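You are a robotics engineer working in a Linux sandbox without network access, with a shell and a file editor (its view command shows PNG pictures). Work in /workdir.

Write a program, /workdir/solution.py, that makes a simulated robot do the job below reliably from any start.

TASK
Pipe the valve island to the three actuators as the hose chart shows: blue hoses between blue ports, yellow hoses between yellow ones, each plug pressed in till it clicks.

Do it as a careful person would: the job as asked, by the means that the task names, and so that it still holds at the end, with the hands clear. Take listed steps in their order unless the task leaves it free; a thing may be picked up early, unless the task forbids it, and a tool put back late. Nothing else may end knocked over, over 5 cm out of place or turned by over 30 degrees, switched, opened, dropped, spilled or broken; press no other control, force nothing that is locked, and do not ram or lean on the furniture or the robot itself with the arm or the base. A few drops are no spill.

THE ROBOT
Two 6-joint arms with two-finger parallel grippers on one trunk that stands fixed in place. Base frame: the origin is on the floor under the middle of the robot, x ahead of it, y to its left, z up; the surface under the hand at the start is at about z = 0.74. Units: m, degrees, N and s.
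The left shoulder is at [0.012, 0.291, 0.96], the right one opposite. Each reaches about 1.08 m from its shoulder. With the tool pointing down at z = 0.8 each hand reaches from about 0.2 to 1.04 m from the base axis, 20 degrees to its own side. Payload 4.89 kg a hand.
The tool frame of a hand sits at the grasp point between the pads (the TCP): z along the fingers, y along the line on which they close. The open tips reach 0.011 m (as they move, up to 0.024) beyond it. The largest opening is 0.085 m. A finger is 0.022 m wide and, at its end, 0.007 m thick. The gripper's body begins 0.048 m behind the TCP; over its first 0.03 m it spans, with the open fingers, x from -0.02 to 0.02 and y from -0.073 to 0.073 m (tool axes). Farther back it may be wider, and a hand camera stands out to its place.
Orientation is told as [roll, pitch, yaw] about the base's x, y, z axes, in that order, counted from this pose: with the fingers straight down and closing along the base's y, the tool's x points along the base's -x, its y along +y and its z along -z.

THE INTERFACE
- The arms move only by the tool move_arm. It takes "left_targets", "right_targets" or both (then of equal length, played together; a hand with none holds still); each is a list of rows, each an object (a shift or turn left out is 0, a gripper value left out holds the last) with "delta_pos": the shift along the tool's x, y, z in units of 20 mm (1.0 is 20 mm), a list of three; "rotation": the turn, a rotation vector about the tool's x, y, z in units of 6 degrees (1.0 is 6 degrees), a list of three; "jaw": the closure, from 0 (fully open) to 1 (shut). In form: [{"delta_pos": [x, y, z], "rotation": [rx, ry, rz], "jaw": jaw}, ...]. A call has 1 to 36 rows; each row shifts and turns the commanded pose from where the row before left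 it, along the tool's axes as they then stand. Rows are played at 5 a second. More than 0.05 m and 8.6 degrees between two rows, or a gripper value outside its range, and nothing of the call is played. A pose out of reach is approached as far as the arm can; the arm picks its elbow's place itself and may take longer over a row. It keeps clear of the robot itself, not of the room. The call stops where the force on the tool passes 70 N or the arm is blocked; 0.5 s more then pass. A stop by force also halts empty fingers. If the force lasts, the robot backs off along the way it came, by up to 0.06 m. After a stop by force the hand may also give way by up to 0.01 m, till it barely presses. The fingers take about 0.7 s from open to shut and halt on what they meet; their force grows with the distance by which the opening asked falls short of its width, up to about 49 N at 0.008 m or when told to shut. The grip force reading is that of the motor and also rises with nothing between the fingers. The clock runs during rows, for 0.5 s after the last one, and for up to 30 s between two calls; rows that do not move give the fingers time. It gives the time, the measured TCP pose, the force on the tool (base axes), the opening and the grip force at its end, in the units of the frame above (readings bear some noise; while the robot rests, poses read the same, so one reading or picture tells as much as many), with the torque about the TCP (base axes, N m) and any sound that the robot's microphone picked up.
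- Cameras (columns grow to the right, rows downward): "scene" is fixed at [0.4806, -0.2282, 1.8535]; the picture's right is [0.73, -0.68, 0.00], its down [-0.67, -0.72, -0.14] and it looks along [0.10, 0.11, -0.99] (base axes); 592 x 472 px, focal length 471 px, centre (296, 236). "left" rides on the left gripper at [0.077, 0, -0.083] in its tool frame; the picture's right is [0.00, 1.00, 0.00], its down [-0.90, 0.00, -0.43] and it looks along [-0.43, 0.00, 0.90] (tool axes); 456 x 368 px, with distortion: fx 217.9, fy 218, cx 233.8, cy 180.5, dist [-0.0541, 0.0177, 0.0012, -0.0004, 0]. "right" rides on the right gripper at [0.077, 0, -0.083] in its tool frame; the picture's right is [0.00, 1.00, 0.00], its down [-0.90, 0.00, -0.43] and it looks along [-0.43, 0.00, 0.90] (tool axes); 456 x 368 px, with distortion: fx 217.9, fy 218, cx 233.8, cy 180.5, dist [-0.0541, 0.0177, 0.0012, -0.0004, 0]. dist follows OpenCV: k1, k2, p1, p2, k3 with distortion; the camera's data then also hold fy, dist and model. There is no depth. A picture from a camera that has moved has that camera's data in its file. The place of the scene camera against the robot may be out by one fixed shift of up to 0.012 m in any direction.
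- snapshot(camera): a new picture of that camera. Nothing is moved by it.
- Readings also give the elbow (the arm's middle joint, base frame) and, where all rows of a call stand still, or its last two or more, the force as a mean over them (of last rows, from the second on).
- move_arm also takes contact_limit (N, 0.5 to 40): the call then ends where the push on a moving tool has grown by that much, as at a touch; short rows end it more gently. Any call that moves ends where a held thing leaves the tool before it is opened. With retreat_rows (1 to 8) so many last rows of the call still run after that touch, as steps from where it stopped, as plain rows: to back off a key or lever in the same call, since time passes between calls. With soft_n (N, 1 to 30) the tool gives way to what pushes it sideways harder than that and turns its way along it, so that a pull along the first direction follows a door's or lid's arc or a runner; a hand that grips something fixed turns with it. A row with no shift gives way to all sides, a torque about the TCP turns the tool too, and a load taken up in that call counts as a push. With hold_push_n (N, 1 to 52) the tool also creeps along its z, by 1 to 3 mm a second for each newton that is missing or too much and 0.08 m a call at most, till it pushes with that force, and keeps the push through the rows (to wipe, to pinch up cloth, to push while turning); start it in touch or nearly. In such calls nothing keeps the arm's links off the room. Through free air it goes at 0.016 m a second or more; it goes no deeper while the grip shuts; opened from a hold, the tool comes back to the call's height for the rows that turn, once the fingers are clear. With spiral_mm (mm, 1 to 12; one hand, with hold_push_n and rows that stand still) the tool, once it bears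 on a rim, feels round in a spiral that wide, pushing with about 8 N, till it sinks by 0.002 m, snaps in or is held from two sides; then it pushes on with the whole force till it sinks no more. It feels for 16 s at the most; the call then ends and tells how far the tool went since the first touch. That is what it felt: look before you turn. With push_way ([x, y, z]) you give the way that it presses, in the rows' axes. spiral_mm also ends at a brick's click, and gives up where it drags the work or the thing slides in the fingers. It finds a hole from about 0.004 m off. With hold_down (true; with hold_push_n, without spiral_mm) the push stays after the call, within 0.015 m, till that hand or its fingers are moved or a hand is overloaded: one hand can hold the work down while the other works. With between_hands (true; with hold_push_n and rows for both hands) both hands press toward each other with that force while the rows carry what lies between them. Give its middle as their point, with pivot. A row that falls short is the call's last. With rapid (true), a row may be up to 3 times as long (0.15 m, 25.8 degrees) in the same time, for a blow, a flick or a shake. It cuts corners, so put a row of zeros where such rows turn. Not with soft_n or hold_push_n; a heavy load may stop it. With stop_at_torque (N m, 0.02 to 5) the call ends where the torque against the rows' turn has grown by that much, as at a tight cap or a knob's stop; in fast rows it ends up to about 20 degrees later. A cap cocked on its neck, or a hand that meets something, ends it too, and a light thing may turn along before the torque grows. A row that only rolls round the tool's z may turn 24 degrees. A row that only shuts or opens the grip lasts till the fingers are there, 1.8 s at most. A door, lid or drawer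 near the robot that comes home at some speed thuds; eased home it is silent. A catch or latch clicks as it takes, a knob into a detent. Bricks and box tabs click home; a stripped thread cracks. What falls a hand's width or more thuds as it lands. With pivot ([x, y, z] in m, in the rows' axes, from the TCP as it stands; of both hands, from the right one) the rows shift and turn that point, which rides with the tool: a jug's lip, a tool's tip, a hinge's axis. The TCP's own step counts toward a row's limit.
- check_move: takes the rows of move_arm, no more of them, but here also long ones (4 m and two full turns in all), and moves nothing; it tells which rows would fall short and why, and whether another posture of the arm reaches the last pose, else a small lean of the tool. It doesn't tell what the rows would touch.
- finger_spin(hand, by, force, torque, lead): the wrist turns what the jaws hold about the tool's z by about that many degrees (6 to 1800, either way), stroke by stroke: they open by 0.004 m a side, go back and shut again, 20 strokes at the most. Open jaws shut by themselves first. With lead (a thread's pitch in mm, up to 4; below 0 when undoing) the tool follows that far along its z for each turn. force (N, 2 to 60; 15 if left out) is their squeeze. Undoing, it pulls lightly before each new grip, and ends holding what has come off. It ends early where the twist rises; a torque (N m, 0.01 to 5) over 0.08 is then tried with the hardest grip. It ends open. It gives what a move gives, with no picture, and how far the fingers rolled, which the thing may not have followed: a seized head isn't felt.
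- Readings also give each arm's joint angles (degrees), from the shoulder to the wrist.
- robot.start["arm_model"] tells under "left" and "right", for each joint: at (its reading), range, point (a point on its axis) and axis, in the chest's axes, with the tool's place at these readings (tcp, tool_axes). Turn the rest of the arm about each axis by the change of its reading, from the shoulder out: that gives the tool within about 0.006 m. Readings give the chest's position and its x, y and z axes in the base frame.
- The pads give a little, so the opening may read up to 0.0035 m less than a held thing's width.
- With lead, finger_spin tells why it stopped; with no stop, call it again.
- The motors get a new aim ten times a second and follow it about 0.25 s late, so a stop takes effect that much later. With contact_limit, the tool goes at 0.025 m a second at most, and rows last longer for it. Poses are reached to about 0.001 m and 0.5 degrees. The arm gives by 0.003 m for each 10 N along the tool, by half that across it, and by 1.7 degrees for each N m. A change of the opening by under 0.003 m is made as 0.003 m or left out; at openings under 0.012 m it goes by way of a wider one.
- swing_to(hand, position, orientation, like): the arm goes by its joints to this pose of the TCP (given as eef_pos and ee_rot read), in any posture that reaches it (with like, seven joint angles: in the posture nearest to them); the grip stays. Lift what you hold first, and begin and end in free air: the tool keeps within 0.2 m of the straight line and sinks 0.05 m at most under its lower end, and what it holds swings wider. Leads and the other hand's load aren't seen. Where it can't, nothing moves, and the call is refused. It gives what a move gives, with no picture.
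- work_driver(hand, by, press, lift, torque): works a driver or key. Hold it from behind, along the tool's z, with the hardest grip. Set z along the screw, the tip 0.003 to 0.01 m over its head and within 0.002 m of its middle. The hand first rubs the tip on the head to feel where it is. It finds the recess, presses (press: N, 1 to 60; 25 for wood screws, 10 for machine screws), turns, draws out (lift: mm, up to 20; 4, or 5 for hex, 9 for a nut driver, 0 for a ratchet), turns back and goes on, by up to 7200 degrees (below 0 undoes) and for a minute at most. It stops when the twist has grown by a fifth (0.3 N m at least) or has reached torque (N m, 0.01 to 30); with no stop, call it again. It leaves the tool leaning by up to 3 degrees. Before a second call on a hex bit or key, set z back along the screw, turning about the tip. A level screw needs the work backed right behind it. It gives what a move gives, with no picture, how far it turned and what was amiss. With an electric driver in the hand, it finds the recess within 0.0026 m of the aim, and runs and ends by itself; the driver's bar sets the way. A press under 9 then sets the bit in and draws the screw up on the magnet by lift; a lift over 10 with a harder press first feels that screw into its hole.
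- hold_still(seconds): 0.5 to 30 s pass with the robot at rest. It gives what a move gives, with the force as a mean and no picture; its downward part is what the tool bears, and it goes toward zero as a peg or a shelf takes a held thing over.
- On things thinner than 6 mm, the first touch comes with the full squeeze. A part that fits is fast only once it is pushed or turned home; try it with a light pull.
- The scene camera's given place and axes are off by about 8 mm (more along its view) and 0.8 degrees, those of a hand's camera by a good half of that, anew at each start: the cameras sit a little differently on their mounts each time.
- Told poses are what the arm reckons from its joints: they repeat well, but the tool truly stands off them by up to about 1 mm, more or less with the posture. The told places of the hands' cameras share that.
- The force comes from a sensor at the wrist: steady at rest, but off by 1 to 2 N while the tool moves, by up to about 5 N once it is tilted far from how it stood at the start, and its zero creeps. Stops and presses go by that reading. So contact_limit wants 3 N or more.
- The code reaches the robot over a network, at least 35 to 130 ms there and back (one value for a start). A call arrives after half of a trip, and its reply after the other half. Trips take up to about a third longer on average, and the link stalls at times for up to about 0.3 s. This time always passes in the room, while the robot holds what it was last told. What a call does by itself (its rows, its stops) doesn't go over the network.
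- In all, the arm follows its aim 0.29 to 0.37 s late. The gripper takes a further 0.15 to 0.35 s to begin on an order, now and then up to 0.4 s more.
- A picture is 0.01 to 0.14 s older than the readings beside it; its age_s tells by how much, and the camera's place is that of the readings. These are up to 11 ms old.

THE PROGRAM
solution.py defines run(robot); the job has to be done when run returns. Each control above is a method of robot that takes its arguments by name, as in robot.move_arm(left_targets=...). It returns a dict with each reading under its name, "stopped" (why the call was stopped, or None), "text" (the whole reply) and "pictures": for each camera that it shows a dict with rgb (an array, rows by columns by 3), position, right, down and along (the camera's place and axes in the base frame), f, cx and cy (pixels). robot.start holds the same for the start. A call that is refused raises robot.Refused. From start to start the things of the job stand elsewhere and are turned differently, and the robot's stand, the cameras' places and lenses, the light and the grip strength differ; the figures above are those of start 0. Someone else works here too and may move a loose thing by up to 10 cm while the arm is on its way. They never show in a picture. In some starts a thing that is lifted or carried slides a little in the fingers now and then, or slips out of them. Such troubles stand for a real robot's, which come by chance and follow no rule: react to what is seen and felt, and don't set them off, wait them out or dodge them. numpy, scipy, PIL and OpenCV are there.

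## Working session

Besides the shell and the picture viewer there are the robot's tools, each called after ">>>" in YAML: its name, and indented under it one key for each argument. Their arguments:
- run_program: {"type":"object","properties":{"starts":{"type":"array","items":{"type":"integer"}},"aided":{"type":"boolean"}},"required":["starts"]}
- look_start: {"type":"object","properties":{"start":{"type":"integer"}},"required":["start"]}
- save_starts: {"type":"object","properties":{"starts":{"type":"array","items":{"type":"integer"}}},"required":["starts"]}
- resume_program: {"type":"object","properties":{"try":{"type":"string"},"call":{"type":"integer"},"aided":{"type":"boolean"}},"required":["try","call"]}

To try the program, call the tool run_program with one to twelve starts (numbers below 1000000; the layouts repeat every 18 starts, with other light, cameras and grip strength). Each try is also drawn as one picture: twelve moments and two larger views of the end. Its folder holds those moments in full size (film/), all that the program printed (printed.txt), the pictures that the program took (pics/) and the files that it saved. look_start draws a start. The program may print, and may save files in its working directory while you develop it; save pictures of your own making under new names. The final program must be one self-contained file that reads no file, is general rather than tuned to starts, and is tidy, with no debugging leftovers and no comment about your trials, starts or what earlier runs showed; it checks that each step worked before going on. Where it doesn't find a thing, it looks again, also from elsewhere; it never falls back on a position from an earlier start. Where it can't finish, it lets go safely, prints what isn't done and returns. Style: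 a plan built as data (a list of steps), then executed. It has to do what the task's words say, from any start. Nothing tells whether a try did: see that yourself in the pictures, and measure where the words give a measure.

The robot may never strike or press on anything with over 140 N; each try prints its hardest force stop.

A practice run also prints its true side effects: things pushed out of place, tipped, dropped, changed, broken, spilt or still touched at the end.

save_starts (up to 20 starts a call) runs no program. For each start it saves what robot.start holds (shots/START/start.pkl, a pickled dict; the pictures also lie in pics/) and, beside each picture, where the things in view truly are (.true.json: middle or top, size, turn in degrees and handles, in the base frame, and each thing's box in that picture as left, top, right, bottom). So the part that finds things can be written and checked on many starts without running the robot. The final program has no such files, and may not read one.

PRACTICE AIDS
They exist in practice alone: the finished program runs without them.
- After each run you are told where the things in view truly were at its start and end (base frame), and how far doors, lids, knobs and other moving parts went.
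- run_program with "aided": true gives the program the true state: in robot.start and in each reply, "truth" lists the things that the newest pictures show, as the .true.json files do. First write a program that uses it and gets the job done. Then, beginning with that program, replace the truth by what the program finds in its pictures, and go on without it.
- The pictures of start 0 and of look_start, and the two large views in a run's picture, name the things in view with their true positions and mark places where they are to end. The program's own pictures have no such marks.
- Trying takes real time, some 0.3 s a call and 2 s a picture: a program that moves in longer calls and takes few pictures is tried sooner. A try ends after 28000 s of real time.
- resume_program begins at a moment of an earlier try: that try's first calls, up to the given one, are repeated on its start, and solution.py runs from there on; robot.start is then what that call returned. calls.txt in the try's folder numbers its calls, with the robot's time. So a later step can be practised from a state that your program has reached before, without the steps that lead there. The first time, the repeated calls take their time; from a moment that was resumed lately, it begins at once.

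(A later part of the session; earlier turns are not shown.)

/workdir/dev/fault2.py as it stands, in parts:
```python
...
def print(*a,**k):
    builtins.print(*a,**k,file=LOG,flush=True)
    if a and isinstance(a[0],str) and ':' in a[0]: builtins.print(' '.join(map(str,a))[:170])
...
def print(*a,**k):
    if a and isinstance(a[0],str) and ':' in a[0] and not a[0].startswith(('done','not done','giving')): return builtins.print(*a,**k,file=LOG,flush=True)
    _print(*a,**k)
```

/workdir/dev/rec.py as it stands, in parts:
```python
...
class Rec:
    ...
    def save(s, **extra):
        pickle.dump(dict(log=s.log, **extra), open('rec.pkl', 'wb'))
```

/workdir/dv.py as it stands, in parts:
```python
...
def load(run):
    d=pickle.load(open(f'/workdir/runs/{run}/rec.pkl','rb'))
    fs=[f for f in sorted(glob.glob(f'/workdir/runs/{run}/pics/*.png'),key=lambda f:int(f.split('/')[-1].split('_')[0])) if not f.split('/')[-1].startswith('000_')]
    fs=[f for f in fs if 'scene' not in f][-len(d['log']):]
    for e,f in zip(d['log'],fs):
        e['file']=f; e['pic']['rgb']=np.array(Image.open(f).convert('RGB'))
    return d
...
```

>>> run_program:
  starts: [300,301,302,303,304,305,306,307,308]

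```text
start 300: the program ran to its end; ended at 785 s after 513 calls; force stops 0; side effects: none; picture: runs/031_start300/film.png
truly, at the start (base frame, m): blue air hose middle [0.532, 0.081, 0.744]; blue hose plug middle [0.524, -0.107, 0.747], turned 179.0 degrees; blue hose plug middle [0.532, 0.269, 0.747], turned -1.0 degrees; blue air hose middle [0.583, 0.078, 0.744]; blue hose plug middle [0.577, -0.11, 0.747], turned 180.0 degrees; blue hose plug middle [0.579, 0.266, 0.747], turned 0.0 degrees; blue air hose middle [0.646, 0.08, 0.744]; blue hose plug middle [0.631, -0.108, 0.747], turned 177.0 degrees; blue hose plug middle [0.651, 0.267, 0.747], turned -3.0 degrees; yellow air hose middle [0.56, -0.5, 0.744]; yellow hose plug middle [0.518, -0.317, 0.747], turned 11.0 degrees; yellow hose plug middle [0.592, -0.686, 0.747], turned -169.0 degrees; yellow air hose middle [0.625, -0.365, 0.744]; yellow hose plug middle [0.597, -0.179, 0.747], turned 7.0 degrees; yellow hose plug middle [0.644, -0.552, 0.747], turned -173.0 degrees; yellow air hose middle [0.651, -0.125, 0.747]
truly, at the end (base frame, m): blue air hose middle [0.742, -0.26, 0.909]; blue hose plug middle [0.78, -0.352, 0.834], turned -133.0 degrees; blue hose plug middle [0.688, -0.182, 0.806], turned 81.0 degrees; blue air hose middle [0.74, -0.137, 0.917]; blue hose plug middle [0.78, -0.182, 0.834], turned -132.0 degrees; blue hose plug middle [0.688, -0.108, 0.806], turned 82.0 degrees; blue air hose middle [0.742, -0.139, 0.892]; blue hose plug middle [0.688, -0.256, 0.806], turned 160.0 degrees; blue hose plug middle [0.78, -0.012, 0.834], turned 55.0 degrees; yellow air hose middle [0.741, -0.163, 0.914]; yellow hose plug middle [0.688, -0.144, 0.806],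 turned 80.0 degrees; yellow hose plug middle [0.78, -0.218, 0.834], turned -172.0 degrees; yellow air hose middle [0.741, -0.176, 0.892]; yellow hose plug middle [0.78, -0.049, 0.834], turned 11.0 degrees; yellow hose plug middle [0.688, -0.292, 0.806], turned 135.0 degrees; yellow air hose middle [0.743, -0.293, 0.908]
yellow hose of valve 2: a plug sits badly in the fingers
done: all plugs were heard to snap home

start 301: the program ran to its end; ended at 660 s after 474 calls; force stops 0; side effects: none; picture: runs/031_start301/film.png
truly, at the start (base frame, m): blue air hose middle [0.578, 0.087, 0.744]; blue hose plug middle [0.565, -0.1, 0.747], turned 178.0 degrees; blue hose plug middle [0.581, 0.275, 0.747], turned -2.0 degrees; blue air hose middle [0.679, 0.121, 0.744]; blue hose plug middle [0.605, -0.052, 0.747], turned 158.0 degrees; blue hose plug middle [0.738, 0.299, 0.747], turned -18.0 degrees; blue air hose middle [0.681, 0.168, 0.749]; blue hose plug middle [0.699, -0.02, 0.747], turned -84.0 degrees; blue hose plug middle [0.664, 0.355, 0.747], turned -174.0 degrees; yellow air hose middle [0.575, -0.371, 0.744]; yellow hose plug middle [0.584, -0.183, 0.747], turned -4.0 degrees; yellow hose plug middle [0.558, -0.558, 0.747], turned 176.0 degrees; yellow air hose middle [0.625, -0.319, 0.744]; yellow hose plug middle [0.621, -0.131, 0.747], turned 0.0 degrees; yellow hose plug middle [0.621, -0.507, 0.747], turned -180.0 degrees; yellow air hose middle [0.706, -0.343, 0.744]
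truly, at the end (base frame, m): blue air hose middle [0.791, -0.211, 0.909]; blue hose plug middle [0.83, -0.303, 0.834], turned -132.0 degrees; blue hose plug middle [0.738, -0.132, 0.806], turned 81.0 degrees; blue air hose middle [0.788, -0.089, 0.892]; blue hose plug middle [0.738, -0.206, 0.806], turned 160.0 degrees; blue hose plug middle [0.83, 0.038, 0.834], turned 12.0 degrees; blue air hose middle [0.787, -0.088, 0.917]; blue hose plug middle [0.83, -0.132, 0.834], turned 109.0 degrees; blue hose plug middle [0.738, -0.058, 0.806], turned -101.0 degrees; yellow air hose middle [0.788, -0.243, 0.909]; yellow hose plug middle [0.738, -0.168, 0.806], turned 80.0 degrees; yellow hose plug middle [0.83, -0.338, 0.834], turned -133.0 degrees; yellow air hose middle [0.791, -0.114, 0.915]; yellow hose plug middle [0.738, -0.094, 0.806], turned 80.0 degrees; yellow hose plug middle [0.83, -0.168, 0.834], turned 169.0 degrees; yellow air hose middle [0.79, -0.126, 0.892]
done: all plugs were heard to snap home

start 302: the program ran to its end; ended at 787 s after 575 calls; force stops 0; side effects: none; picture: runs/031_start302/film.png
truly, at the start (base frame, m): blue air hose middle [0.537, 0.165, 0.744]; blue hose plug middle [0.526, -0.023, 0.747], turned 178.0 degrees; blue hose plug middle [0.539, 0.353, 0.747], turned -2.0 degrees; blue air hose middle [0.581, 0.134, 0.744]; blue hose plug middle [0.576, -0.054, 0.747], turned 180.0 degrees; blue hose plug middle [0.576, 0.322, 0.747], turned 0.0 degrees; blue air hose middle [0.727, 0.112, 0.744]; blue hose plug middle [0.726, -0.076, 0.747], turned -179.0 degrees; blue hose plug middle [0.719, 0.3, 0.747], turned 1.0 degrees; yellow air hose middle [0.525, -0.358, 0.744]; yellow hose plug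 middle [0.527, -0.17, 0.747], turned -2.0 degrees; yellow hose plug middle [0.513, -0.546, 0.747], turned 178.0 degrees; yellow air hose middle [0.554, -0.271, 0.744]; yellow hose plug middle [0.525, -0.085, 0.747], turned 8.0 degrees; yellow hose plug middle [0.573, -0.458, 0.747], turned -173.0 degrees; yellow air hose middle [0.681, -0.328, 0.746]
truly, at the end (base frame, m): blue air hose middle [0.74, -0.037, 0.917]; blue hose plug middle [0.78, -0.082, 0.834], turned -132.0 degrees; blue hose plug middle [0.688, -0.008, 0.806], turned 80.0 degrees; blue air hose middle [0.742, -0.038, 0.892]; blue hose plug middle [0.688, -0.156, 0.806], turned 160.0 degrees; blue hose plug middle [0.78, 0.088, 0.834], turned 69.0 degrees; blue air hose middle [0.746, -0.156, 0.907]; blue hose plug middle [0.78, -0.252, 0.834], turned -132.0 degrees; blue hose plug middle [0.688, -0.082, 0.806], turned 81.0 degrees; yellow air hose middle [0.743, -0.19, 0.907]; yellow hose plug middle [0.688, -0.118, 0.806], turned 79.0 degrees; yellow hose plug middle [0.78, -0.288, 0.834], turned -161.0 degrees; yellow air hose middle [0.734, -0.065, 0.916]; yellow hose plug middle [0.688, -0.044, 0.806], turned 81.0 degrees; yellow hose plug middle [0.78, -0.118, 0.834], turned -132.0 degrees; yellow air hose middle [0.737, -0.075, 0.892]
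blue hose of valve 2: a move was stopped: stopped in row 5 (left hand): the held thing left the tool; the commanded pose is now the measured one
blue hose of valve 2: a plug sits badly in the fingers
yellow hose of valve 2: a move was stopped: stopped in row 4 (right hand): the held thing left the tool; the commanded pose is now the measured one
yellow hose of valve 2: a move was stopped: stopped in row 6 (left hand): the held thing left the tool; the commanded pose is now the measured one
done: all plugs were heard to snap home

start 303: the program ran to its end; ended at 727 s after 511 calls; force stops 0; side effects: none; picture: runs/031_start303/film.png
truly, at the start (base frame, m): blue air hose middle [0.72, 0.241, 0.744]; blue hose plug middle [0.682, 0.057, 0.747], turned 168.0 degrees; blue hose plug middle [0.733, 0.427, 0.747], turned -2.0 degrees; blue air hose middle [0.732, 0.166, 0.747]; blue hose plug middle [0.718, -0.019, 0.747], turned 170.0 degrees; blue hose plug middle [0.698, 0.348, 0.747], turned 19.0 degrees; blue air hose middle [0.881, 0.237, 0.744]; blue hose plug middle [0.883, 0.049, 0.747], turned -178.0 degrees; blue hose plug middle [0.869, 0.425, 0.747], turned 2.0 degrees; yellow air hose middle [0.676, -0.316, 0.744]; yellow hose plug middle [0.664, -0.129, 0.747], turned 2.0 degrees; yellow hose plug middle [0.679, -0.505, 0.747], turned -178.0 degrees; yellow air hose middle [0.8, -0.203, 0.747]; yellow hose plug middle [0.766, -0.018, 0.747], turned -75.0 degrees; yellow hose plug middle [0.816, -0.39, 0.747], turned -174.0 degrees; yellow air hose middle [0.874, -0.299, 0.744]
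truly, at the end (base frame, m): blue air hose middle [0.889, 0.014, 0.917]; blue hose plug middle [0.93, -0.032, 0.834], turned -132.0 degrees; blue hose plug middle [0.838, 0.042, 0.806], turned 80.0 degrees; blue air hose middle [0.894, -0.111, 0.908]; blue hose plug middle [0.93, -0.202, 0.834], turned -132.0 degrees; blue hose plug middle [0.838, -0.032, 0.806], turned 81.0 degrees; blue air hose middle [0.889, 0.011, 0.892]; blue hose plug middle [0.838, -0.106, 0.806], turned 159.0 degrees; blue hose plug middle [0.93, 0.138, 0.834], turned 12.0 degrees; yellow air hose middle [0.884, -0.014, 0.916]; yellow hose plug middle [0.838, 0.006, 0.806], turned 80.0 degrees; yellow hose plug middle [0.93, -0.068, 0.834], turned -132.0 degrees; yellow air hose middle [0.888, -0.142, 0.908]; yellow hose plug middle [0.838, -0.068, 0.806], turned 140.0 degrees; yellow hose plug middle [0.93, -0.238, 0.834], turned 156.0 degrees; yellow air hose middle [0.889, -0.025, 0.893]
blue hose of valve 2: a move was stopped: stopped in row 17 (right hand): the held thing left the tool; the commanded pose is now the measured one
done: all plugs were heard to snap home

start 304: the program ran to its end; ended at 715 s after 508 calls; force stops 0; side effects: none; picture: runs/031_start304/film.png
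truly, at the start (base frame, m): blue air hose middle [0.535, 0.112, 0.744]; blue hose plug middle [0.526, -0.076, 0.747], turned 179.0 degrees; blue hose plug middle [0.535, 0.3, 0.747], turned -1.0 degrees; blue air hose middle [0.618, 0.198, 0.744]; blue hose plug middle [0.592, 0.011, 0.747], turned 174.0 degrees; blue hose plug middle [0.635, 0.385, 0.747], turned -6.0 degrees; blue air hose middle [0.706, 0.114, 0.744]; blue hose plug middle [0.739, -0.071, 0.747], turned -169.0 degrees; blue hose plug middle [0.665, 0.298, 0.747], turned 11.0 degrees; yellow air hose middle [0.529, -0.344, 0.744]; yellow hose plug middle [0.51, -0.157, 0.747], turned 4.0 degrees; yellow hose plug middle [0.538, -0.532, 0.747], turned -176.0 degrees; yellow air hose middle [0.619, -0.263, 0.744]; yellow hose plug middle [0.582, -0.079, 0.747], turned 10.0 degrees; yellow hose plug middle [0.648, -0.449, 0.747], turned -170.0 degrees; yellow air hose middle [0.609, -0.351, 0.745]
truly, at the end (base frame, m): blue air hose middle [0.741, -0.034, 0.917]; blue hose plug middle [0.78, -0.082, 0.834], turned -133.0 degrees; blue hose plug middle [0.688, -0.008, 0.806], turned 100.0 degrees; blue air hose middle [0.74, -0.039, 0.892]; blue hose plug middle [0.688, -0.156, 0.806], turned 159.0 degrees; blue hose plug middle [0.78, 0.088, 0.834], turned 42.0 degrees; blue air hose middle [0.746, -0.156, 0.907]; blue hose plug middle [0.78, -0.252, 0.834], turned -132.0 degrees; blue hose plug middle [0.688, -0.082, 0.806], turned 80.0 degrees; yellow air hose middle [0.744, -0.192, 0.908]; yellow hose plug middle [0.688, -0.118, 0.806], turned 79.0 degrees; yellow hose plug middle [0.78, -0.288, 0.834], turned 169.0 degrees; yellow air hose middle [0.74, -0.076, 0.892]; yellow hose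 plug middle [0.78, 0.051, 0.834], turned 12.0 degrees; yellow hose plug middle [0.688, -0.192, 0.806], turned 149.0 degrees; yellow air hose middle [0.74, -0.063, 0.915]
blue hose of valve 2: a plug sits badly in the fingers
done: all plugs were heard to snap home

start 305: the program ran to its end; ended at 1154 s after 874 calls; force stops 0; side effects: none; picture: runs/031_start305/film.png
truly, at the start (base frame, m): blue air hose middle [0.62, 0.102, 0.744]; blue hose plug middle [0.62, -0.086, 0.747], turned -179.0 degrees; blue hose plug middle [0.611, 0.29, 0.747], turned 1.0 degrees; blue air hose middle [0.652, 0.164, 0.744]; blue hose plug middle [0.663, -0.024, 0.747], turned -175.0 degrees; blue hose plug middle [0.632, 0.351, 0.747], turned 5.0 degrees; blue air hose middle [0.727, 0.182, 0.744]; blue hose plug middle [0.723, -0.006, 0.747], turned -180.0 degrees; blue hose plug middle [0.722, 0.37, 0.747], turned 0.0 degrees; yellow air hose middle [0.627, -0.368, 0.744]; yellow hose plug middle [0.608, -0.181, 0.747], turned 4.0 degrees; yellow hose plug middle [0.637, -0.556, 0.747], turned -176.0 degrees; yellow air hose middle [0.7, -0.254, 0.744]; yellow hose plug middle [0.728, -0.068, 0.747], turned -10.0 degrees; yellow hose plug middle [0.663, -0.438, 0.747], turned 170.0 degrees; yellow air hose middle [0.776, -0.318, 0.745]
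truly, at the end (base frame, m): blue air hose middle [0.844, -0.158, 0.908]; blue hose plug middle [0.88, -0.252, 0.834], turned -133.0 degrees; blue hose plug middle [0.788, -0.082, 0.806], turned 109.0 degrees; blue air hose middle [0.84, -0.033, 0.917]; blue hose plug middle [0.88, -0.082, 0.834], turned -132.0 degrees; blue hose plug middle [0.788, -0.008, 0.806], turned 110.0 degrees; blue air hose middle [0.839, -0.039, 0.892]; blue hose plug middle [0.788, -0.156, 0.806], turned 160.0 degrees; blue hose plug middle [0.88, 0.088, 0.834], turned 41.0 degrees; yellow air hose middle [0.842, -0.062, 0.914]; yellow hose plug middle [0.788, -0.044, 0.806], turned 80.0 degrees; yellow hose plug middle [0.88, -0.118, 0.834], turned 177.0 degrees; yellow air hose middle [0.839, -0.076, 0.893]; yellow hose plug middle [0.88, 0.051, 0.834], turned 12.0 degrees; yellow hose plug middle [0.788, -0.192, 0.806], turned 136.0 degrees; yellow air hose middle [0.699, -0.449, 0.748]
yellow hose of valve 2: the plug is no longer where it lay
yellow hose of valve 2: the plug was not caught
yellow hose of valve 2: the plug was not caught
yellow hose of valve 2: the plug is no longer where it lay
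yellow hose of valve 2: the plug is no longer where it lay
yellow hose of valve 2: the plug is no longer where it lay
yellow hose of valve 2: the plug was not caught
yellow hose of valve 2: the plug was not caught
yellow hose of valve 2: the plug is no longer where it lay
yellow hose of valve 2: the plug is no longer where it lay
yellow hose of valve 2: the plug is no longer where it lay
yellow hose of valve 2: the plug is no longer where it lay
yellow hose of valve 2: the plug was not caught
yellow hose of valve 2: the plug is no longer where it lay
yellow hose of valve 2: the plug was not caught
yellow hose of valve 2: the plug was not caught
not done: yellow hose of valve 2

start 306: the program ran to its end; ended at 688 s after 469 calls; force stops 0; side effects: none; picture: runs/031_start306/film.png
truly, at the start (base frame, m): blue air hose middle [0.522, 0.093, 0.744]; blue hose plug middle [0.518, -0.095, 0.747], turned -180.0 degrees; blue hose plug middle [0.517, 0.281, 0.747], turned 0.0 degrees; blue air hose middle [0.564, 0.088, 0.744]; blue hose plug middle [0.561, -0.1, 0.747], turned -179.0 degrees; blue hose plug middle [0.557, 0.276, 0.747], turned 1.0 degrees; blue air hose middle [0.657, 0.063, 0.744]; blue hose plug middle [0.639, -0.124, 0.747], turned 176.0 degrees; blue hose plug middle [0.665, 0.251, 0.747], turned -4.0 degrees; yellow air hose middle [0.51, -0.395, 0.744]; yellow hose plug middle [0.507, -0.207, 0.747], turned 0.0 degrees; yellow hose plug middle [0.505, -0.583, 0.747], turned 180.0 degrees; yellow air hose middle [0.563, -0.423, 0.744]; yellow hose plug middle [0.555, -0.235, 0.747], turned 1.0 degrees; yellow hose plug middle [0.562, -0.611, 0.747], turned -179.0 degrees; yellow air hose middle [0.63, -0.398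, 0.744]
truly, at the end (base frame, m): blue air hose middle [0.742, -0.209, 0.909]; blue hose plug middle [0.78, -0.302, 0.834], turned -131.0 degrees; blue hose plug middle [0.688, -0.132, 0.806], turned 102.0 degrees; blue air hose middle [0.74, -0.087, 0.917]; blue hose plug middle [0.78, -0.132, 0.834], turned -133.0 degrees; blue hose plug middle [0.688, -0.058, 0.806], turned 83.0 degrees; blue air hose middle [0.741, -0.089, 0.892]; blue hose plug middle [0.688, -0.206, 0.806], turned 160.0 degrees; blue hose plug middle [0.78, 0.038, 0.834], turned 43.0 degrees; yellow air hose middle [0.737, -0.244, 0.909]; yellow hose plug middle [0.688, -0.168, 0.806], turned 80.0 degrees; yellow hose plug middle [0.78, -0.338, 0.834], turned -132.0 degrees; yellow air hose middle [0.738, -0.114, 0.915]; yellow hose plug middle [0.688, -0.094, 0.806], turned 80.0 degrees; yellow hose plug middle [0.78, -0.168, 0.834], turned -160.0 degrees; yellow air hose middle [0.739, -0.125, 0.893]
done: all plugs were heard to snap home

start 307: the program ran to its end; ended at 702 s after 488 calls; force stops 0; side effects: none; picture: runs/031_start307/film.png
truly, at the start (base frame, m): blue air hose middle [0.525, 0.176, 0.744]; blue hose plug middle [0.53, -0.012, 0.747], turned -177.0 degrees; blue hose plug middle [0.51, 0.364, 0.747], turned 3.0 degrees; blue air hose middle [0.573, 0.114, 0.744]; blue hose plug middle [0.576, -0.074, 0.747], turned -178.0 degrees; blue hose plug middle [0.561, 0.302, 0.747], turned 2.0 degrees; blue air hose middle [0.717, 0.142, 0.744]; blue hose plug middle [0.736, -0.045, 0.747], turned -173.0 degrees; blue hose plug middle [0.689, 0.328, 0.747], turned 7.0 degrees; yellow air hose middle [0.532, -0.313, 0.744]; yellow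 hose plug middle [0.519, -0.125, 0.747], turned 2.0 degrees; yellow hose plug middle [0.535, -0.501, 0.747], turned -178.0 degrees; yellow air hose middle [0.58, -0.334, 0.744]; yellow hose plug middle [0.576, -0.146, 0.747], turned 0.0 degrees; yellow hose plug middle [0.576, -0.522, 0.747], turned 180.0 degrees; yellow air hose middle [0.638, -0.275, 0.744]
truly, at the end (base frame, m): blue air hose middle [0.742, -0.161, 0.909]; blue hose plug middle [0.78, -0.252, 0.834], turned -132.0 degrees; blue hose plug middle [0.688, -0.082, 0.806], turned 80.0 degrees; blue air hose middle [0.74, -0.037, 0.917]; blue hose plug middle [0.78, -0.082, 0.834], turned -133.0 degrees; blue hose plug middle [0.688, -0.008, 0.806], turned 81.0 degrees; blue air hose middle [0.74, -0.039, 0.892]; blue hose plug middle [0.688, -0.156, 0.806], turned 160.0 degrees; blue hose plug middle [0.78, 0.088, 0.834], turned 42.0 degrees; yellow air hose middle [0.744, -0.193, 0.908]; yellow hose plug middle [0.688, -0.118, 0.806], turned 80.0 degrees; yellow hose plug middle [0.78, -0.288, 0.834], turned 169.0 degrees; yellow air hose middle [0.738, -0.063, 0.915]; yellow hose plug middle [0.688, -0.044, 0.806], turned 80.0 degrees; yellow hose plug middle [0.78, -0.118, 0.834], turned -155.0 degrees; yellow air hose middle [0.74, -0.075, 0.892]
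done: all plugs were heard to snap home

start 308: the program ran to its end; ended at 689 s after 493 calls; force stops 0; side effects: none; picture: runs/031_start308/film.png
truly, at the start (base frame, m): blue air hose middle [0.529, 0.181, 0.744]; blue hose plug middle [0.538, -0.007, 0.747], turned -176.0 degrees; blue hose plug middle [0.511, 0.368, 0.747], turned 4.0 degrees; blue air hose middle [0.57, 0.111, 0.744]; blue hose plug middle [0.569, -0.077, 0.747], turned -179.0 degrees; blue hose plug middle [0.561, 0.299, 0.747], turned 1.0 degrees; blue air hose middle [0.599, 0.174, 0.744]; blue hose plug middle [0.616, -0.013, 0.747], turned -173.0 degrees; blue hose plug middle [0.573, 0.36, 0.747], turned 7.0 degrees; yellow air hose middle [0.518, -0.353, 0.744]; yellow hose plug middle [0.517, -0.165, 0.747], turned -1.0 degrees; yellow hose plug middle [0.51, -0.541, 0.747], turned 179.0 degrees; yellow air hose middle [0.57, -0.334, 0.744]; yellow hose plug middle [0.556, -0.146, 0.747], turned 3.0 degrees; yellow hose plug middle [0.575, -0.522, 0.747], turned -177.0 degrees; yellow air hose middle [0.627, -0.375, 0.744]
truly, at the end (base frame, m): blue air hose middle [0.742, -0.16, 0.909]; blue hose plug middle [0.78, -0.252, 0.834], turned -133.0 degrees; blue hose plug middle [0.688, -0.082, 0.806], turned 82.0 degrees; blue air hose middle [0.741, -0.033, 0.916]; blue hose plug middle [0.78, -0.082, 0.834], turned -133.0 degrees; blue hose plug middle [0.688, -0.008, 0.806], turned 106.0 degrees; blue air hose middle [0.74, -0.039, 0.892]; blue hose plug middle [0.688, -0.156, 0.806], turned 160.0 degrees; blue hose plug middle [0.78, 0.088, 0.834], turned 42.0 degrees; yellow air hose middle [0.738, -0.193, 0.909]; yellow hose plug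 middle [0.688, -0.118, 0.806], turned 80.0 degrees; yellow hose plug middle [0.78, -0.288, 0.834], turned -133.0 degrees; yellow air hose middle [0.739, -0.063, 0.915]; yellow hose plug middle [0.688, -0.044, 0.806], turned 80.0 degrees; yellow hose plug middle [0.78, -0.118, 0.834], turned -163.0 degrees; yellow air hose middle [0.74, -0.077, 0.89]
yellow hose of valve 3: a move was stopped: stopped in row 11 (right hand): the held thing left the tool; the commanded pose is now the measured one
done: all plugs were heard to snap home
```

View /workdir/runs/031_start305/film.png

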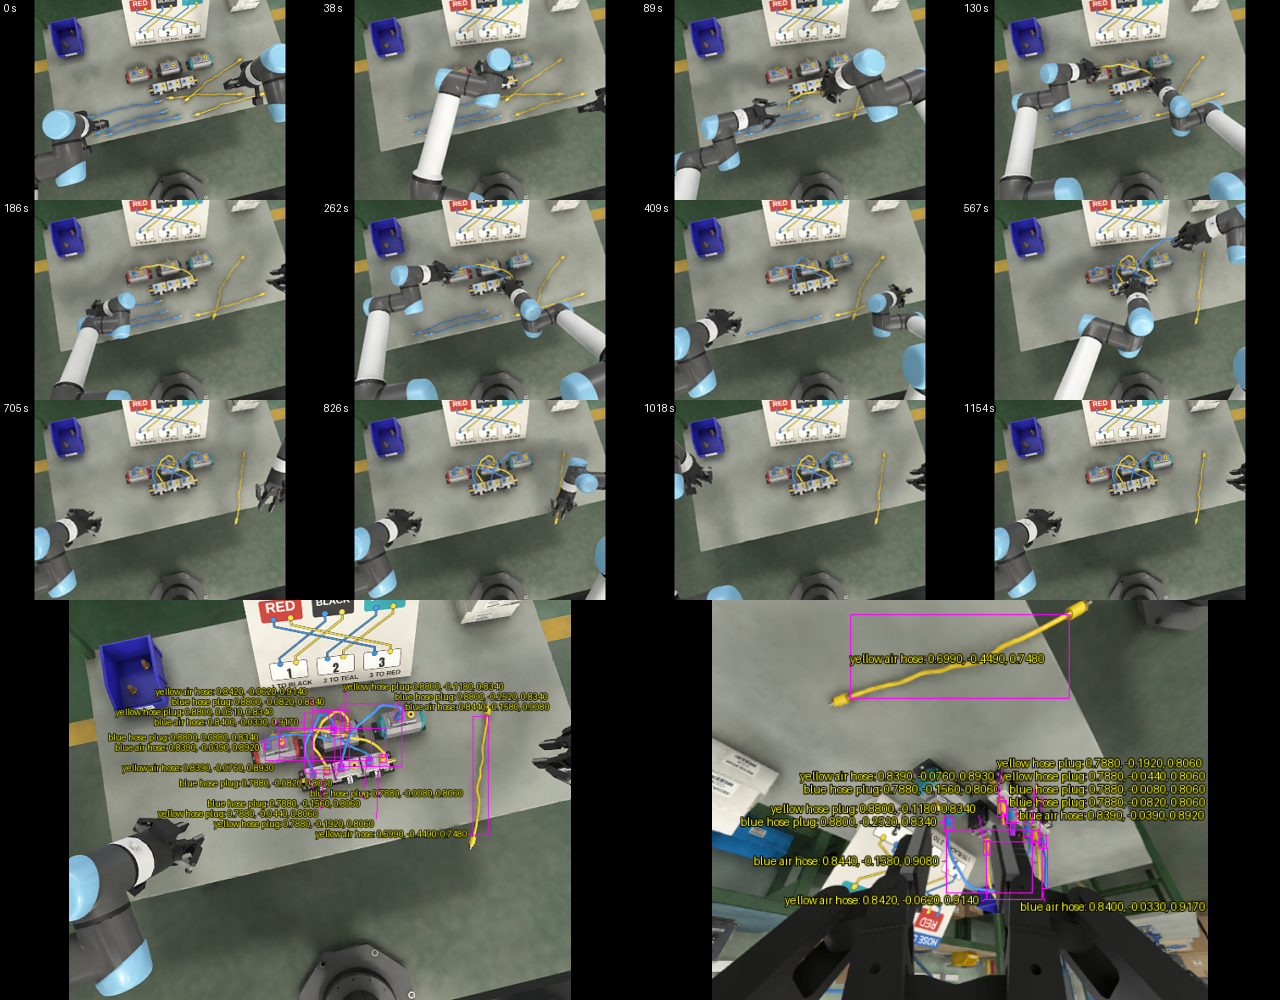

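```bash
cd /workdir/runs/031_start305 && ls . && ls pics | wc -l && ls pics | tail -150 | tr '\n' ' ' && sed -n '1,3p' calls.txt | cut -c1-300
```

```text
calls.txt
film
film.png
pics
printed.txt
solution.py
346
581_right.json 581_right.png 586_right.json 586_right.png 591_left.json 591_left.png 596_right.json 596_right.png 601_right.json 601_right.png 604_left.json 604_left.png 607_right.json 607_right.png 613_right.json 613_right.png 618_left.json 618_left.png 623_right.json 623_right.png 628_right.json 628_right.png 631_left.json 631_left.png 634_right.json 634_right.png 639_right.json 639_right.png 644_left.json 644_left.png 649_right.json 649_right.png 651_right.json 651_right.png 663_right.json 663_right.png 666_left.json 666_left.png 669_right.json 669_right.png 674_right.json 674_right.png 679_left.json 679_left.png 684_right.json 684_right.png 686_right.json 686_right.png 698_right.json 698_right.png 701_left.json 701_left.png 704_right.json 704_right.png 709_right.json 709_right.png 714_left.json 714_left.png 719_right.json 719_right.png 724_right.json 724_right.png 728_left.json 728_left.png 731_right.json 731_right.png 736_right.json 736_right.png 741_left.json 741_left.png 746_right.json 746_right.png 751_right.json 751_right.png 754_left.json 754_left.png 757_right.json 757_right.png 762_right.json 762_right.png 767_left.json 767_left.png 772_right.json 772_right.png 778_right.json 778_right.png 781_left.json 781_left.png 784_right.json 784_right.png 789_right.json 789_right.png 794_left.json 794_left.png 799_right.json 799_right.png 804_right.json 804_right.png 807_left.json 807_left.png 810_right.json 810_right.png 815_right.json 815_right.png 821_left.json 821_left.png 826_right.json 826_right.png 828_right.json 828_right.png 839_right.json 839_right.png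 842_left.json 842_left.png 845_right.json 845_right.png 850_right.json 850_right.png 855_left.json 855_left.png 860_right.json 860_right.png 866_right.json 866_right.png 869_left.json 869_left.png 872_right.json 872_right.png 877_right.json 877_right.png 882_left.json 882_left.png 887_right.json 887_right.png 889_right.json 889_right.png 900_right.json 900_right.png 903_left.json 903_left.png 906_right.json 906_right.png 911_right.json 911_right.png 916_left.json 916_left.png 922_right.json 922_right.png 924_right.json 924_right.png 1 1.6 s move_arm
2 1.7 s snapshot
3 1.8 s snapshot
```

```bash
cd /workdir && cat mont.py | head -30; python3 - <<'EOF'
from PIL import Image
names=['581_right','586_right','596_right','601_right','607_right','613_right','649_right','651_right','639_right']
ims=[Image.open(f'runs/031_start305/pics/{n}.png') for n in names]
W,H=ims[0].size
m=Image.new('RGB',(3*W,3*H))
for i,im in enumerate(ims): m.paste(im,((i%3)*W,(i//3)*H))
m.save('v/m305.png')
EOF
grep -n "" runs/031_start305/calls.txt | sed -n '535,600p' | cut -c1-160
```

```text
import sys, numpy as np
from PIL import Image
def mont(paths, out, cols, scale=1.0):
    ims=[Image.open(p).convert('RGB') if isinstance(p,str) else Image.fromarray(p) for p in paths]
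    ims=[i.resize((int(i.width*scale),int(i.height*scale)),Image.BICUBIC) for i in ims]
    w=max(i.width for i in ims);h=max(i.height for i in ims)
    rows=(len(ims)+cols-1)//cols
    M=Image.new('RGB',(w*cols,h*rows))
    for k,i in enumerate(ims): M.paste(i,((k%cols)*w,(k//cols)*h))
    M.save(out)
if __name__=='__main__':
    mont(sys.argv[4:],sys.argv[1],int(sys.argv[2]),float(sys.argv[3]))
535:535 752.4 s snapshot
536:536 752.9 s check_move
537:537 753.0 s check_move
538:538 753.1 s check_move
539:539 756.1 s move_arm
540:540 756.2 s snapshot
541:541 756.5 s check_move
542:542 756.5 s check_move
543:543 756.6 s check_move
544:544 761.8 s move_arm
545:545 761.9 s snapshot
546:546 764.9 s move_arm
547:547 768.7 s move_arm
548:548 768.8 s check_move
549:549 771.8 s move_arm
550:550 771.9 s snapshot
551:551 772.2 s check_move
552:552 775.2 s move_arm
553:553 775.3 s snapshot
554:554 775.6 s check_move
555:555 778.6 s move_arm
556:556 778.7 s snapshot
557:557 779.0 s check_move
558:558 779.1 s check_move
559:559 779.2 s check_move
560:560 782.4 s move_arm
561:561 782.5 s snapshot
562:562 782.8 s check_move
563:563 782.9 s check_move
564:564 783.0 s check_move
565:565 786.0 s move_arm
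566:566 786.1 s snapshot
567:567 786.4 s check_move
568:568 786.5 s check_move
569:569 786.6 s check_move
570:570 791.8 s move_arm
571:571 791.9 s snapshot
572:572 794.9 s move_arm
573:573 798.9 s move_arm
574:574 799.0 s check_move
575:575 802.0 s move_arm
576:576 802.1 s snapshot
577:577 802.4 s check_move
578:578 805.4 s move_arm
579:579 805.5 s snapshot
580:580 805.8 s check_move
581:581 808.8 s move_arm
582:582 809.0 s snapshot
583:583 809.2 s check_move
584:584 809.3 s check_move
585:585 809.4 s check_move
586:586 812.6 s move_arm
587:587 812.7 s snapshot
588:588 813.0 s check_move
589:589 813.1 s check_move
590:590 813.2 s check_move
591:591 816.3 s move_arm
592:592 816.4 s snapshot
593:593 816.6 s check_move
594:594 816.7 s check_move
595:595 816.8 s check_move
596:596 821.6 s move_arm
597:597 821.7 s snapshot
598:598 823.3 s move_arm
599:599 823.4 s snapshot
600:600 825.6 s move_arm
```

View /workdir/v/m305.png

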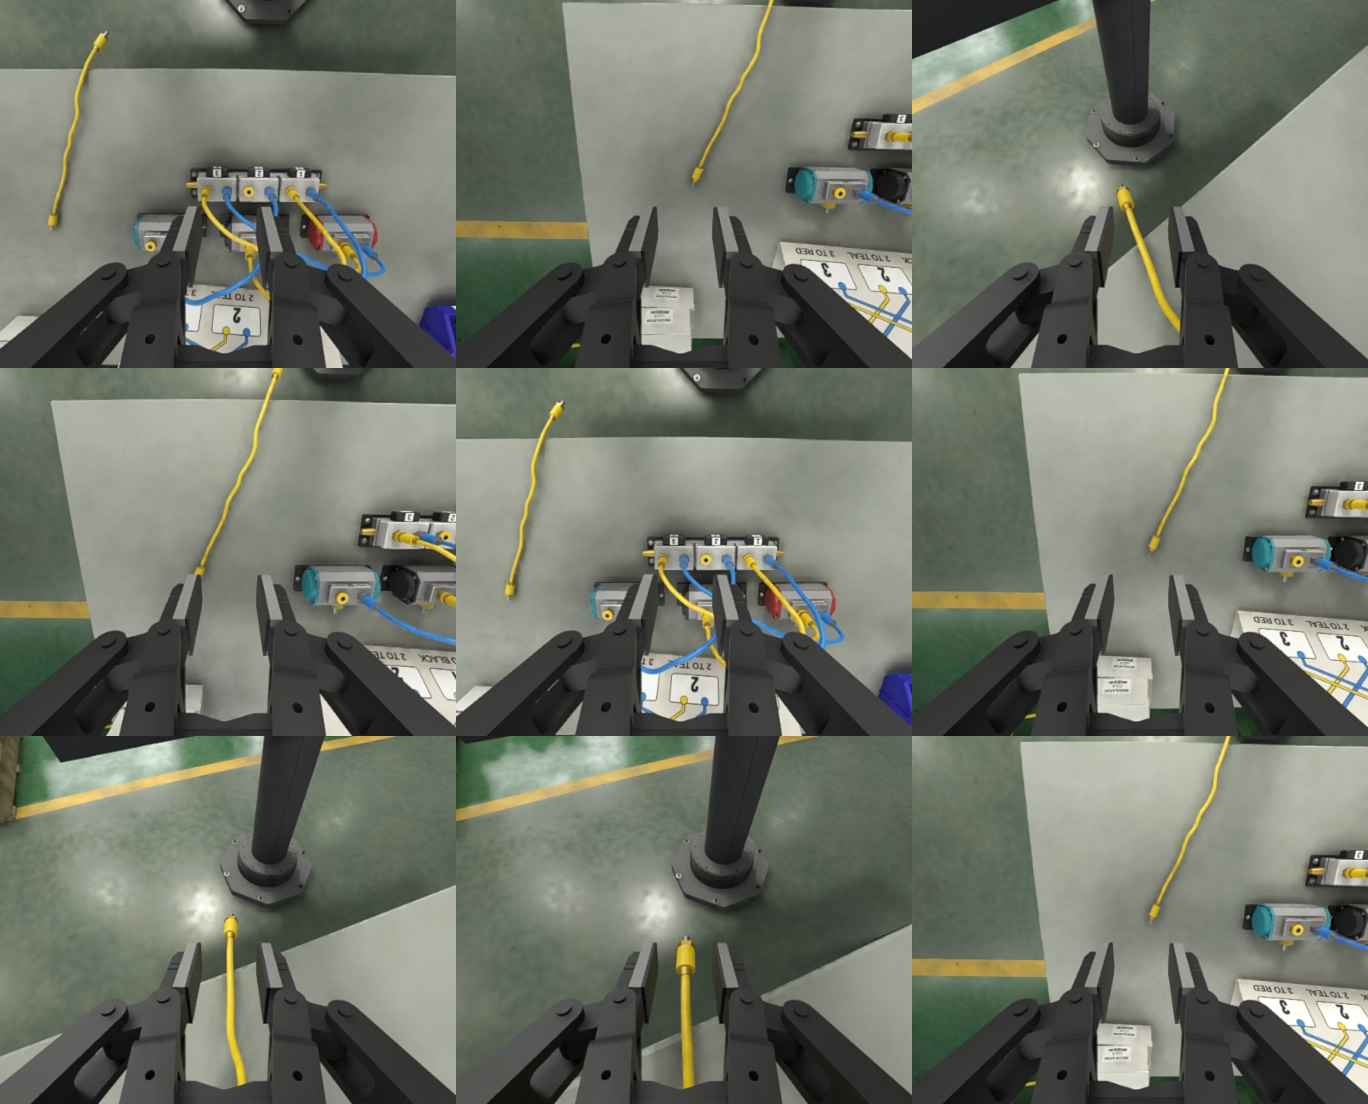

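```bash
cd /workdir; ls dev; cat dev/rec.py; cat dv.py; cat runs/031_start305/pics/649_right.json; python3 - <<'EOF'
import pickle,glob
f=sorted(glob.glob('/workdir/shots/*/start.pkl'))[0]
d=pickle.load(open(f,'rb'))
for h in ('left','right'):
    m=d['arm_model'][h]
    print(h,[ (j.get('at'),j.get('range')) for j in (m['joints'] if 'joints' in m else [v for v in m.values() if isinstance(v,dict)])])
EOF
```

```text
cap.py
collect1.py
fault.py
fault2.py
fetch1.py
look.py
main.py
press1.py
press2.py
r1.py
r2.py
rec.py
survey.py


# ---- DEV
import pickle, time, sys
np.set_printoptions(precision=4, suppress=True, linewidth=200)
class Rec:
    def __init__(s, robot):
        s.r = robot; s.start = robot.start; s.Refused = robot.Refused; s.log = []; s.last = robot.start; s.calls = 0; s.truth = None
    def __getattr__(s, name):
        f = getattr(s.r, name)
        def call(**kw):
            r = f(**kw); s.calls += 1
            if name == 'snapshot':
                c = kw['camera']; p = {k: v for k, v in r['pictures'][c].items() if k != 'rgb'}
                fr = sys._getframe(1); names = []
                while fr and len(names) < 6: names.append(fr.f_code.co_name); fr = fr.f_back
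                s.truth = r.get('truth')
                s.log.append(dict(cam=c, pic=p, read={k: v for k, v in s.last.items() if k.startswith(('left', 'right')) or k == 't'}, truth=r.get('truth'), who=names, call=s.calls))
            elif 'left_eef_pos' in r: s.last = r
            return r
        return call
    def save(s, **extra):
        pickle.dump(dict(log=s.log, **extra), open('rec.pkl', 'wb'))
import glob, pickle, sys, numpy as np, cv2, types
from PIL import Image
from mont import mont
np.set_printoptions(precision=4,suppress=True,linewidth=200)
def lib():
    m=types.ModuleType('sol'); sys.modules['sol']=m
    src=''.join(open(f).read() for f in sorted(glob.glob('/workdir/src/*.py')))
    open('/tmp/sol.py','w').write(src)
    exec(compile(src,'/tmp/sol.py','exec'),m.__dict__); return m
def load(run):
    d=pickle.load(open(f'/workdir/runs/{run}/rec.pkl','rb'))
    fs=[f for f in sorted(glob.glob(f'/workdir/runs/{run}/pics/*.png'),key=lambda f:int(f.split('/')[-1].split('_')[0])) if not f.split('/')[-1].startswith('000_')]
    fs=[f for f in fs if 'scene' not in f][-len(d['log']):]
    for e,f in zip(d['log'],fs):
        e['file']=f; e['pic']['rgb']=np.array(Image.open(f).convert('RGB'))
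    return d
def views(S,d):
    eyes={h:S.Eye() for h in S.HANDS}
    for h,(m,g) in d.get('eyes',{}).items(): eyes[h].mount=m.copy(); eyes[h].gains=g.copy()
    out=[]
    for e in d['log']:
        b=S.Body.__new__(S.Body); b.reply=e['read']
        v=S.View(e['pic'],e['cam'],{h:(b.pose(h),b.opening(h)) for h in S.HANDS},eyes[e['cam']]); v.e=e; out.append(v)
    return out
def u8(a): return np.clip(a,0,255).astype(np.uint8)
def tintimg(v): return u8(np.stack([v.tint['yellow'],v.tint['yellow'],v.tint['blue']],-1)*210)
def crop(img,c,half,scale):
    M=np.float32([[scale,0,half*scale-c[0]*scale],[0,scale,half*scale-c[1]*scale]])
    return cv2.warpAffine(img,M,(2*half*scale,2*half*scale),flags=cv2.INTER_CUBIC)
def drawplug(im,v,p,col=(255,0,0),scale=1,off=(0,0)):
    q=((v.project([p.at(0),p.at(.017),p.at(.039)])-off+.5)*scale-.5)*16
    q=q.astype(int)
    cv2.line(im,tuple(q[0]),tuple(q[2]),col,1,cv2.LINE_AA,4); cv2.circle(im,tuple(q[0]),32,col,1,cv2.LINE_AA,4)
{"position": [0.6174, -0.4205, 0.9471], "right": [0.3566, 0.9343, 0.0018], "down": [0.848, -0.3229, -0.4203], "along": [-0.3921, 0.1515, -0.9074], "f": 217.9, "cx": 233.8, "cy": 180.5, "fy": 218.0, "dist": [-0.0541, 0.0177, 0.0012, -0.0004, 0], "model": "radial", "age_s": 0.049}left []
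right []
```

```bash
cd /workdir && cat dev/main.py; ls -t dev | head -5; cat dev/fault2.py; cat ik.py | head -70
```

```text
import builtins
LOG=open('log.txt','w')
def print(*a,**k):
    builtins.print(*a,**k,file=LOG,flush=True)
    if a and isinstance(a[0],str) and ':' in a[0]: builtins.print(' '.join(map(str,a))[:170])
_run=run
_Body=Body
class Body(_Body):
    last=None
    def __init__(s,robot):
        super().__init__(robot); Body.last=s
    def call(s,control,**kw):
        r=super().call(control,**kw)
        if r.get('heard') and r['heard']!='snap': print(f"<{r['heard']} @{s.robot.calls} {sys._getframe(3).f_code.co_name}>",end='')
        if r.get('stopped') and 'contact_limit' not in kw: print(f"<STOP {r['stopped'][:60]} @{s.robot.calls}>",end='')
        return r
_survey=survey
KEEP={}
def survey(body):
    b=_survey(body); KEEP['ports']=b.ports; KEEP['wiring']=b.wiring; return b
def run(robot):
    robot=Rec(robot)
    try:
        _run(robot)
        KEEP['end']=robot.r.snapshot(camera='scene').get('truth')
    except Trouble as e: print('trouble:',e,robot.calls)
    finally: robot.save(eyes={h:(e.mount,e.gains) for h,e in Body.last.eyes.items()},**KEEP)
fault2.py
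r2.py
r1.py
fault.py
main.py
import builtins
LOG=open('log.txt','w')
def print(*a,**k):
    builtins.print(*a,**k,file=LOG,flush=True)
    if a and isinstance(a[0],str) and ':' in a[0]: builtins.print(' '.join(map(str,a))[:170])
_run=run
_Body=Body
class Body(_Body):
    last=None
    def __init__(s,robot):
        super().__init__(robot); Body.last=s
    def call(s,control,**kw):
        r=super().call(control,**kw)
        if r.get('heard') and r['heard']!='snap': print(f"<{r['heard']} @{s.robot.calls} {sys._getframe(3).f_code.co_name}>",end='')
        if r.get('stopped') and 'contact_limit' not in kw: print(f"<STOP {r['stopped'][:60]} @{s.robot.calls}>",end='')
        return r
_survey=survey
KEEP={}
def survey(body):
    b=_survey(body); KEEP['ports']=b.ports; KEEP['wiring']=b.wiring; return b
def run(robot):
    robot=Rec(robot)
    try:
        _run(robot)
        KEEP['end']=robot.r.snapshot(camera='scene').get('truth')
    except Trouble as e: print('trouble:',e,robot.calls)
    finally: robot.save(eyes={h:(e.mount,e.gains) for h,e in Body.last.eyes.items()},**KEEP)
DONE=set(); CUR={}
_fit_hose=fit_hose
KINDS=['skip1','slideL','skip2','slideR','drop','slideP']
def fit_hose(body,bench,step):
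    CUR['n']=CUR.get('n',-1)+1; CUR['bench']=bench; CUR['k']=0
    CUR['kind']=KINDS[(CUR['n']+int(abs(bench.ports[0,0,0,1])*1e6))%6]
    print('KIND',CUR['kind'])
    return _fit_hose(body,bench,step)
def slip(body,h):
    body.send({h:[{'jaw':jaw_for(.02)},{'jaw':jaw_for(.02)},{'jaw':1.0},{'jaw':1.0},{'jaw':1.0}]}); body.aim[h]=body.pose(h); body.set_jaws(h,0)
    print(' INJECT slide',h,body.opening(h))
_sight=sight_hanging
def sight_hanging(body,bench,hand,colour,expected,scatter):
    CUR['k']+=1
    if CUR['kind']=='skip1' and CUR['k']<=1 or CUR['kind']=='skip2' and CUR['k']<=2: return None
    return _sight(body,bench,hand,colour,expected,scatter)
_take=take_hanging
def take_hanging(body,hand,plug):
    n=CUR['n']; h=OTHER[hand]
    if n in DONE or CUR['kind'] not in('drop','slideP'): return _take(body,hand,plug)
    DONE.add(n)
    if CUR['kind']=='slideP':
        slip(body,h); raise Trouble('INJECT holder slide')
    body.set_jaws(h,.04); body.move({h:[body.aim[h]]},rest=4); body.set_jaws(h,0)
    raise Trouble(f'INJECT full drop {h} opening {body.opening(h)}')
_carry=carry
def carry(body,bench,colour,ends,grips,sights):
    n=CUR['n']
    if n not in DONE and CUR['kind'] in('slideL','slideR'):
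        DONE.add(n); z=CARRY_Z if len(bench.arches) else .9
        body.go({h:[raised(body,h,grips[h],z)] for h in ends},step=.025)
        slip(body,'left' if CUR['kind']=='slideL' else 'right')
    return _carry(body,bench,colour,ends,grips,sights)
SEEN={}
_print=print
def print(*a,**k):
    if a and isinstance(a[0],str) and ':' in a[0] and not a[0].startswith(('done','not done','giving')): return builtins.print(*a,**k,file=LOG,flush=True)
    _print(*a,**k)
import numpy as np
def slack(hand,pose):
    sg=1 if hand=='left' else -1
    W=pose.pos-0.242*pose.rot[:,2]-[0.06,0.42*sg,0.96]
    r=np.hypot(*W[:2]); a=np.arctan2(W[1],W[0])+sg*np.arcsin(0.1333/r)
    rad=np.array([np.cos(a),np.sin(a),0]); n=np.cross([0,0,1.],rad)
    ax=np.cross(pose.rot[:,2],n); s=np.linalg.norm(ax); ax/=s
    P=W-0.0997*ax
    return 0.817-np.hypot(P@rad,P[2]), np.degrees(np.arcsin(min(s,1)))
```

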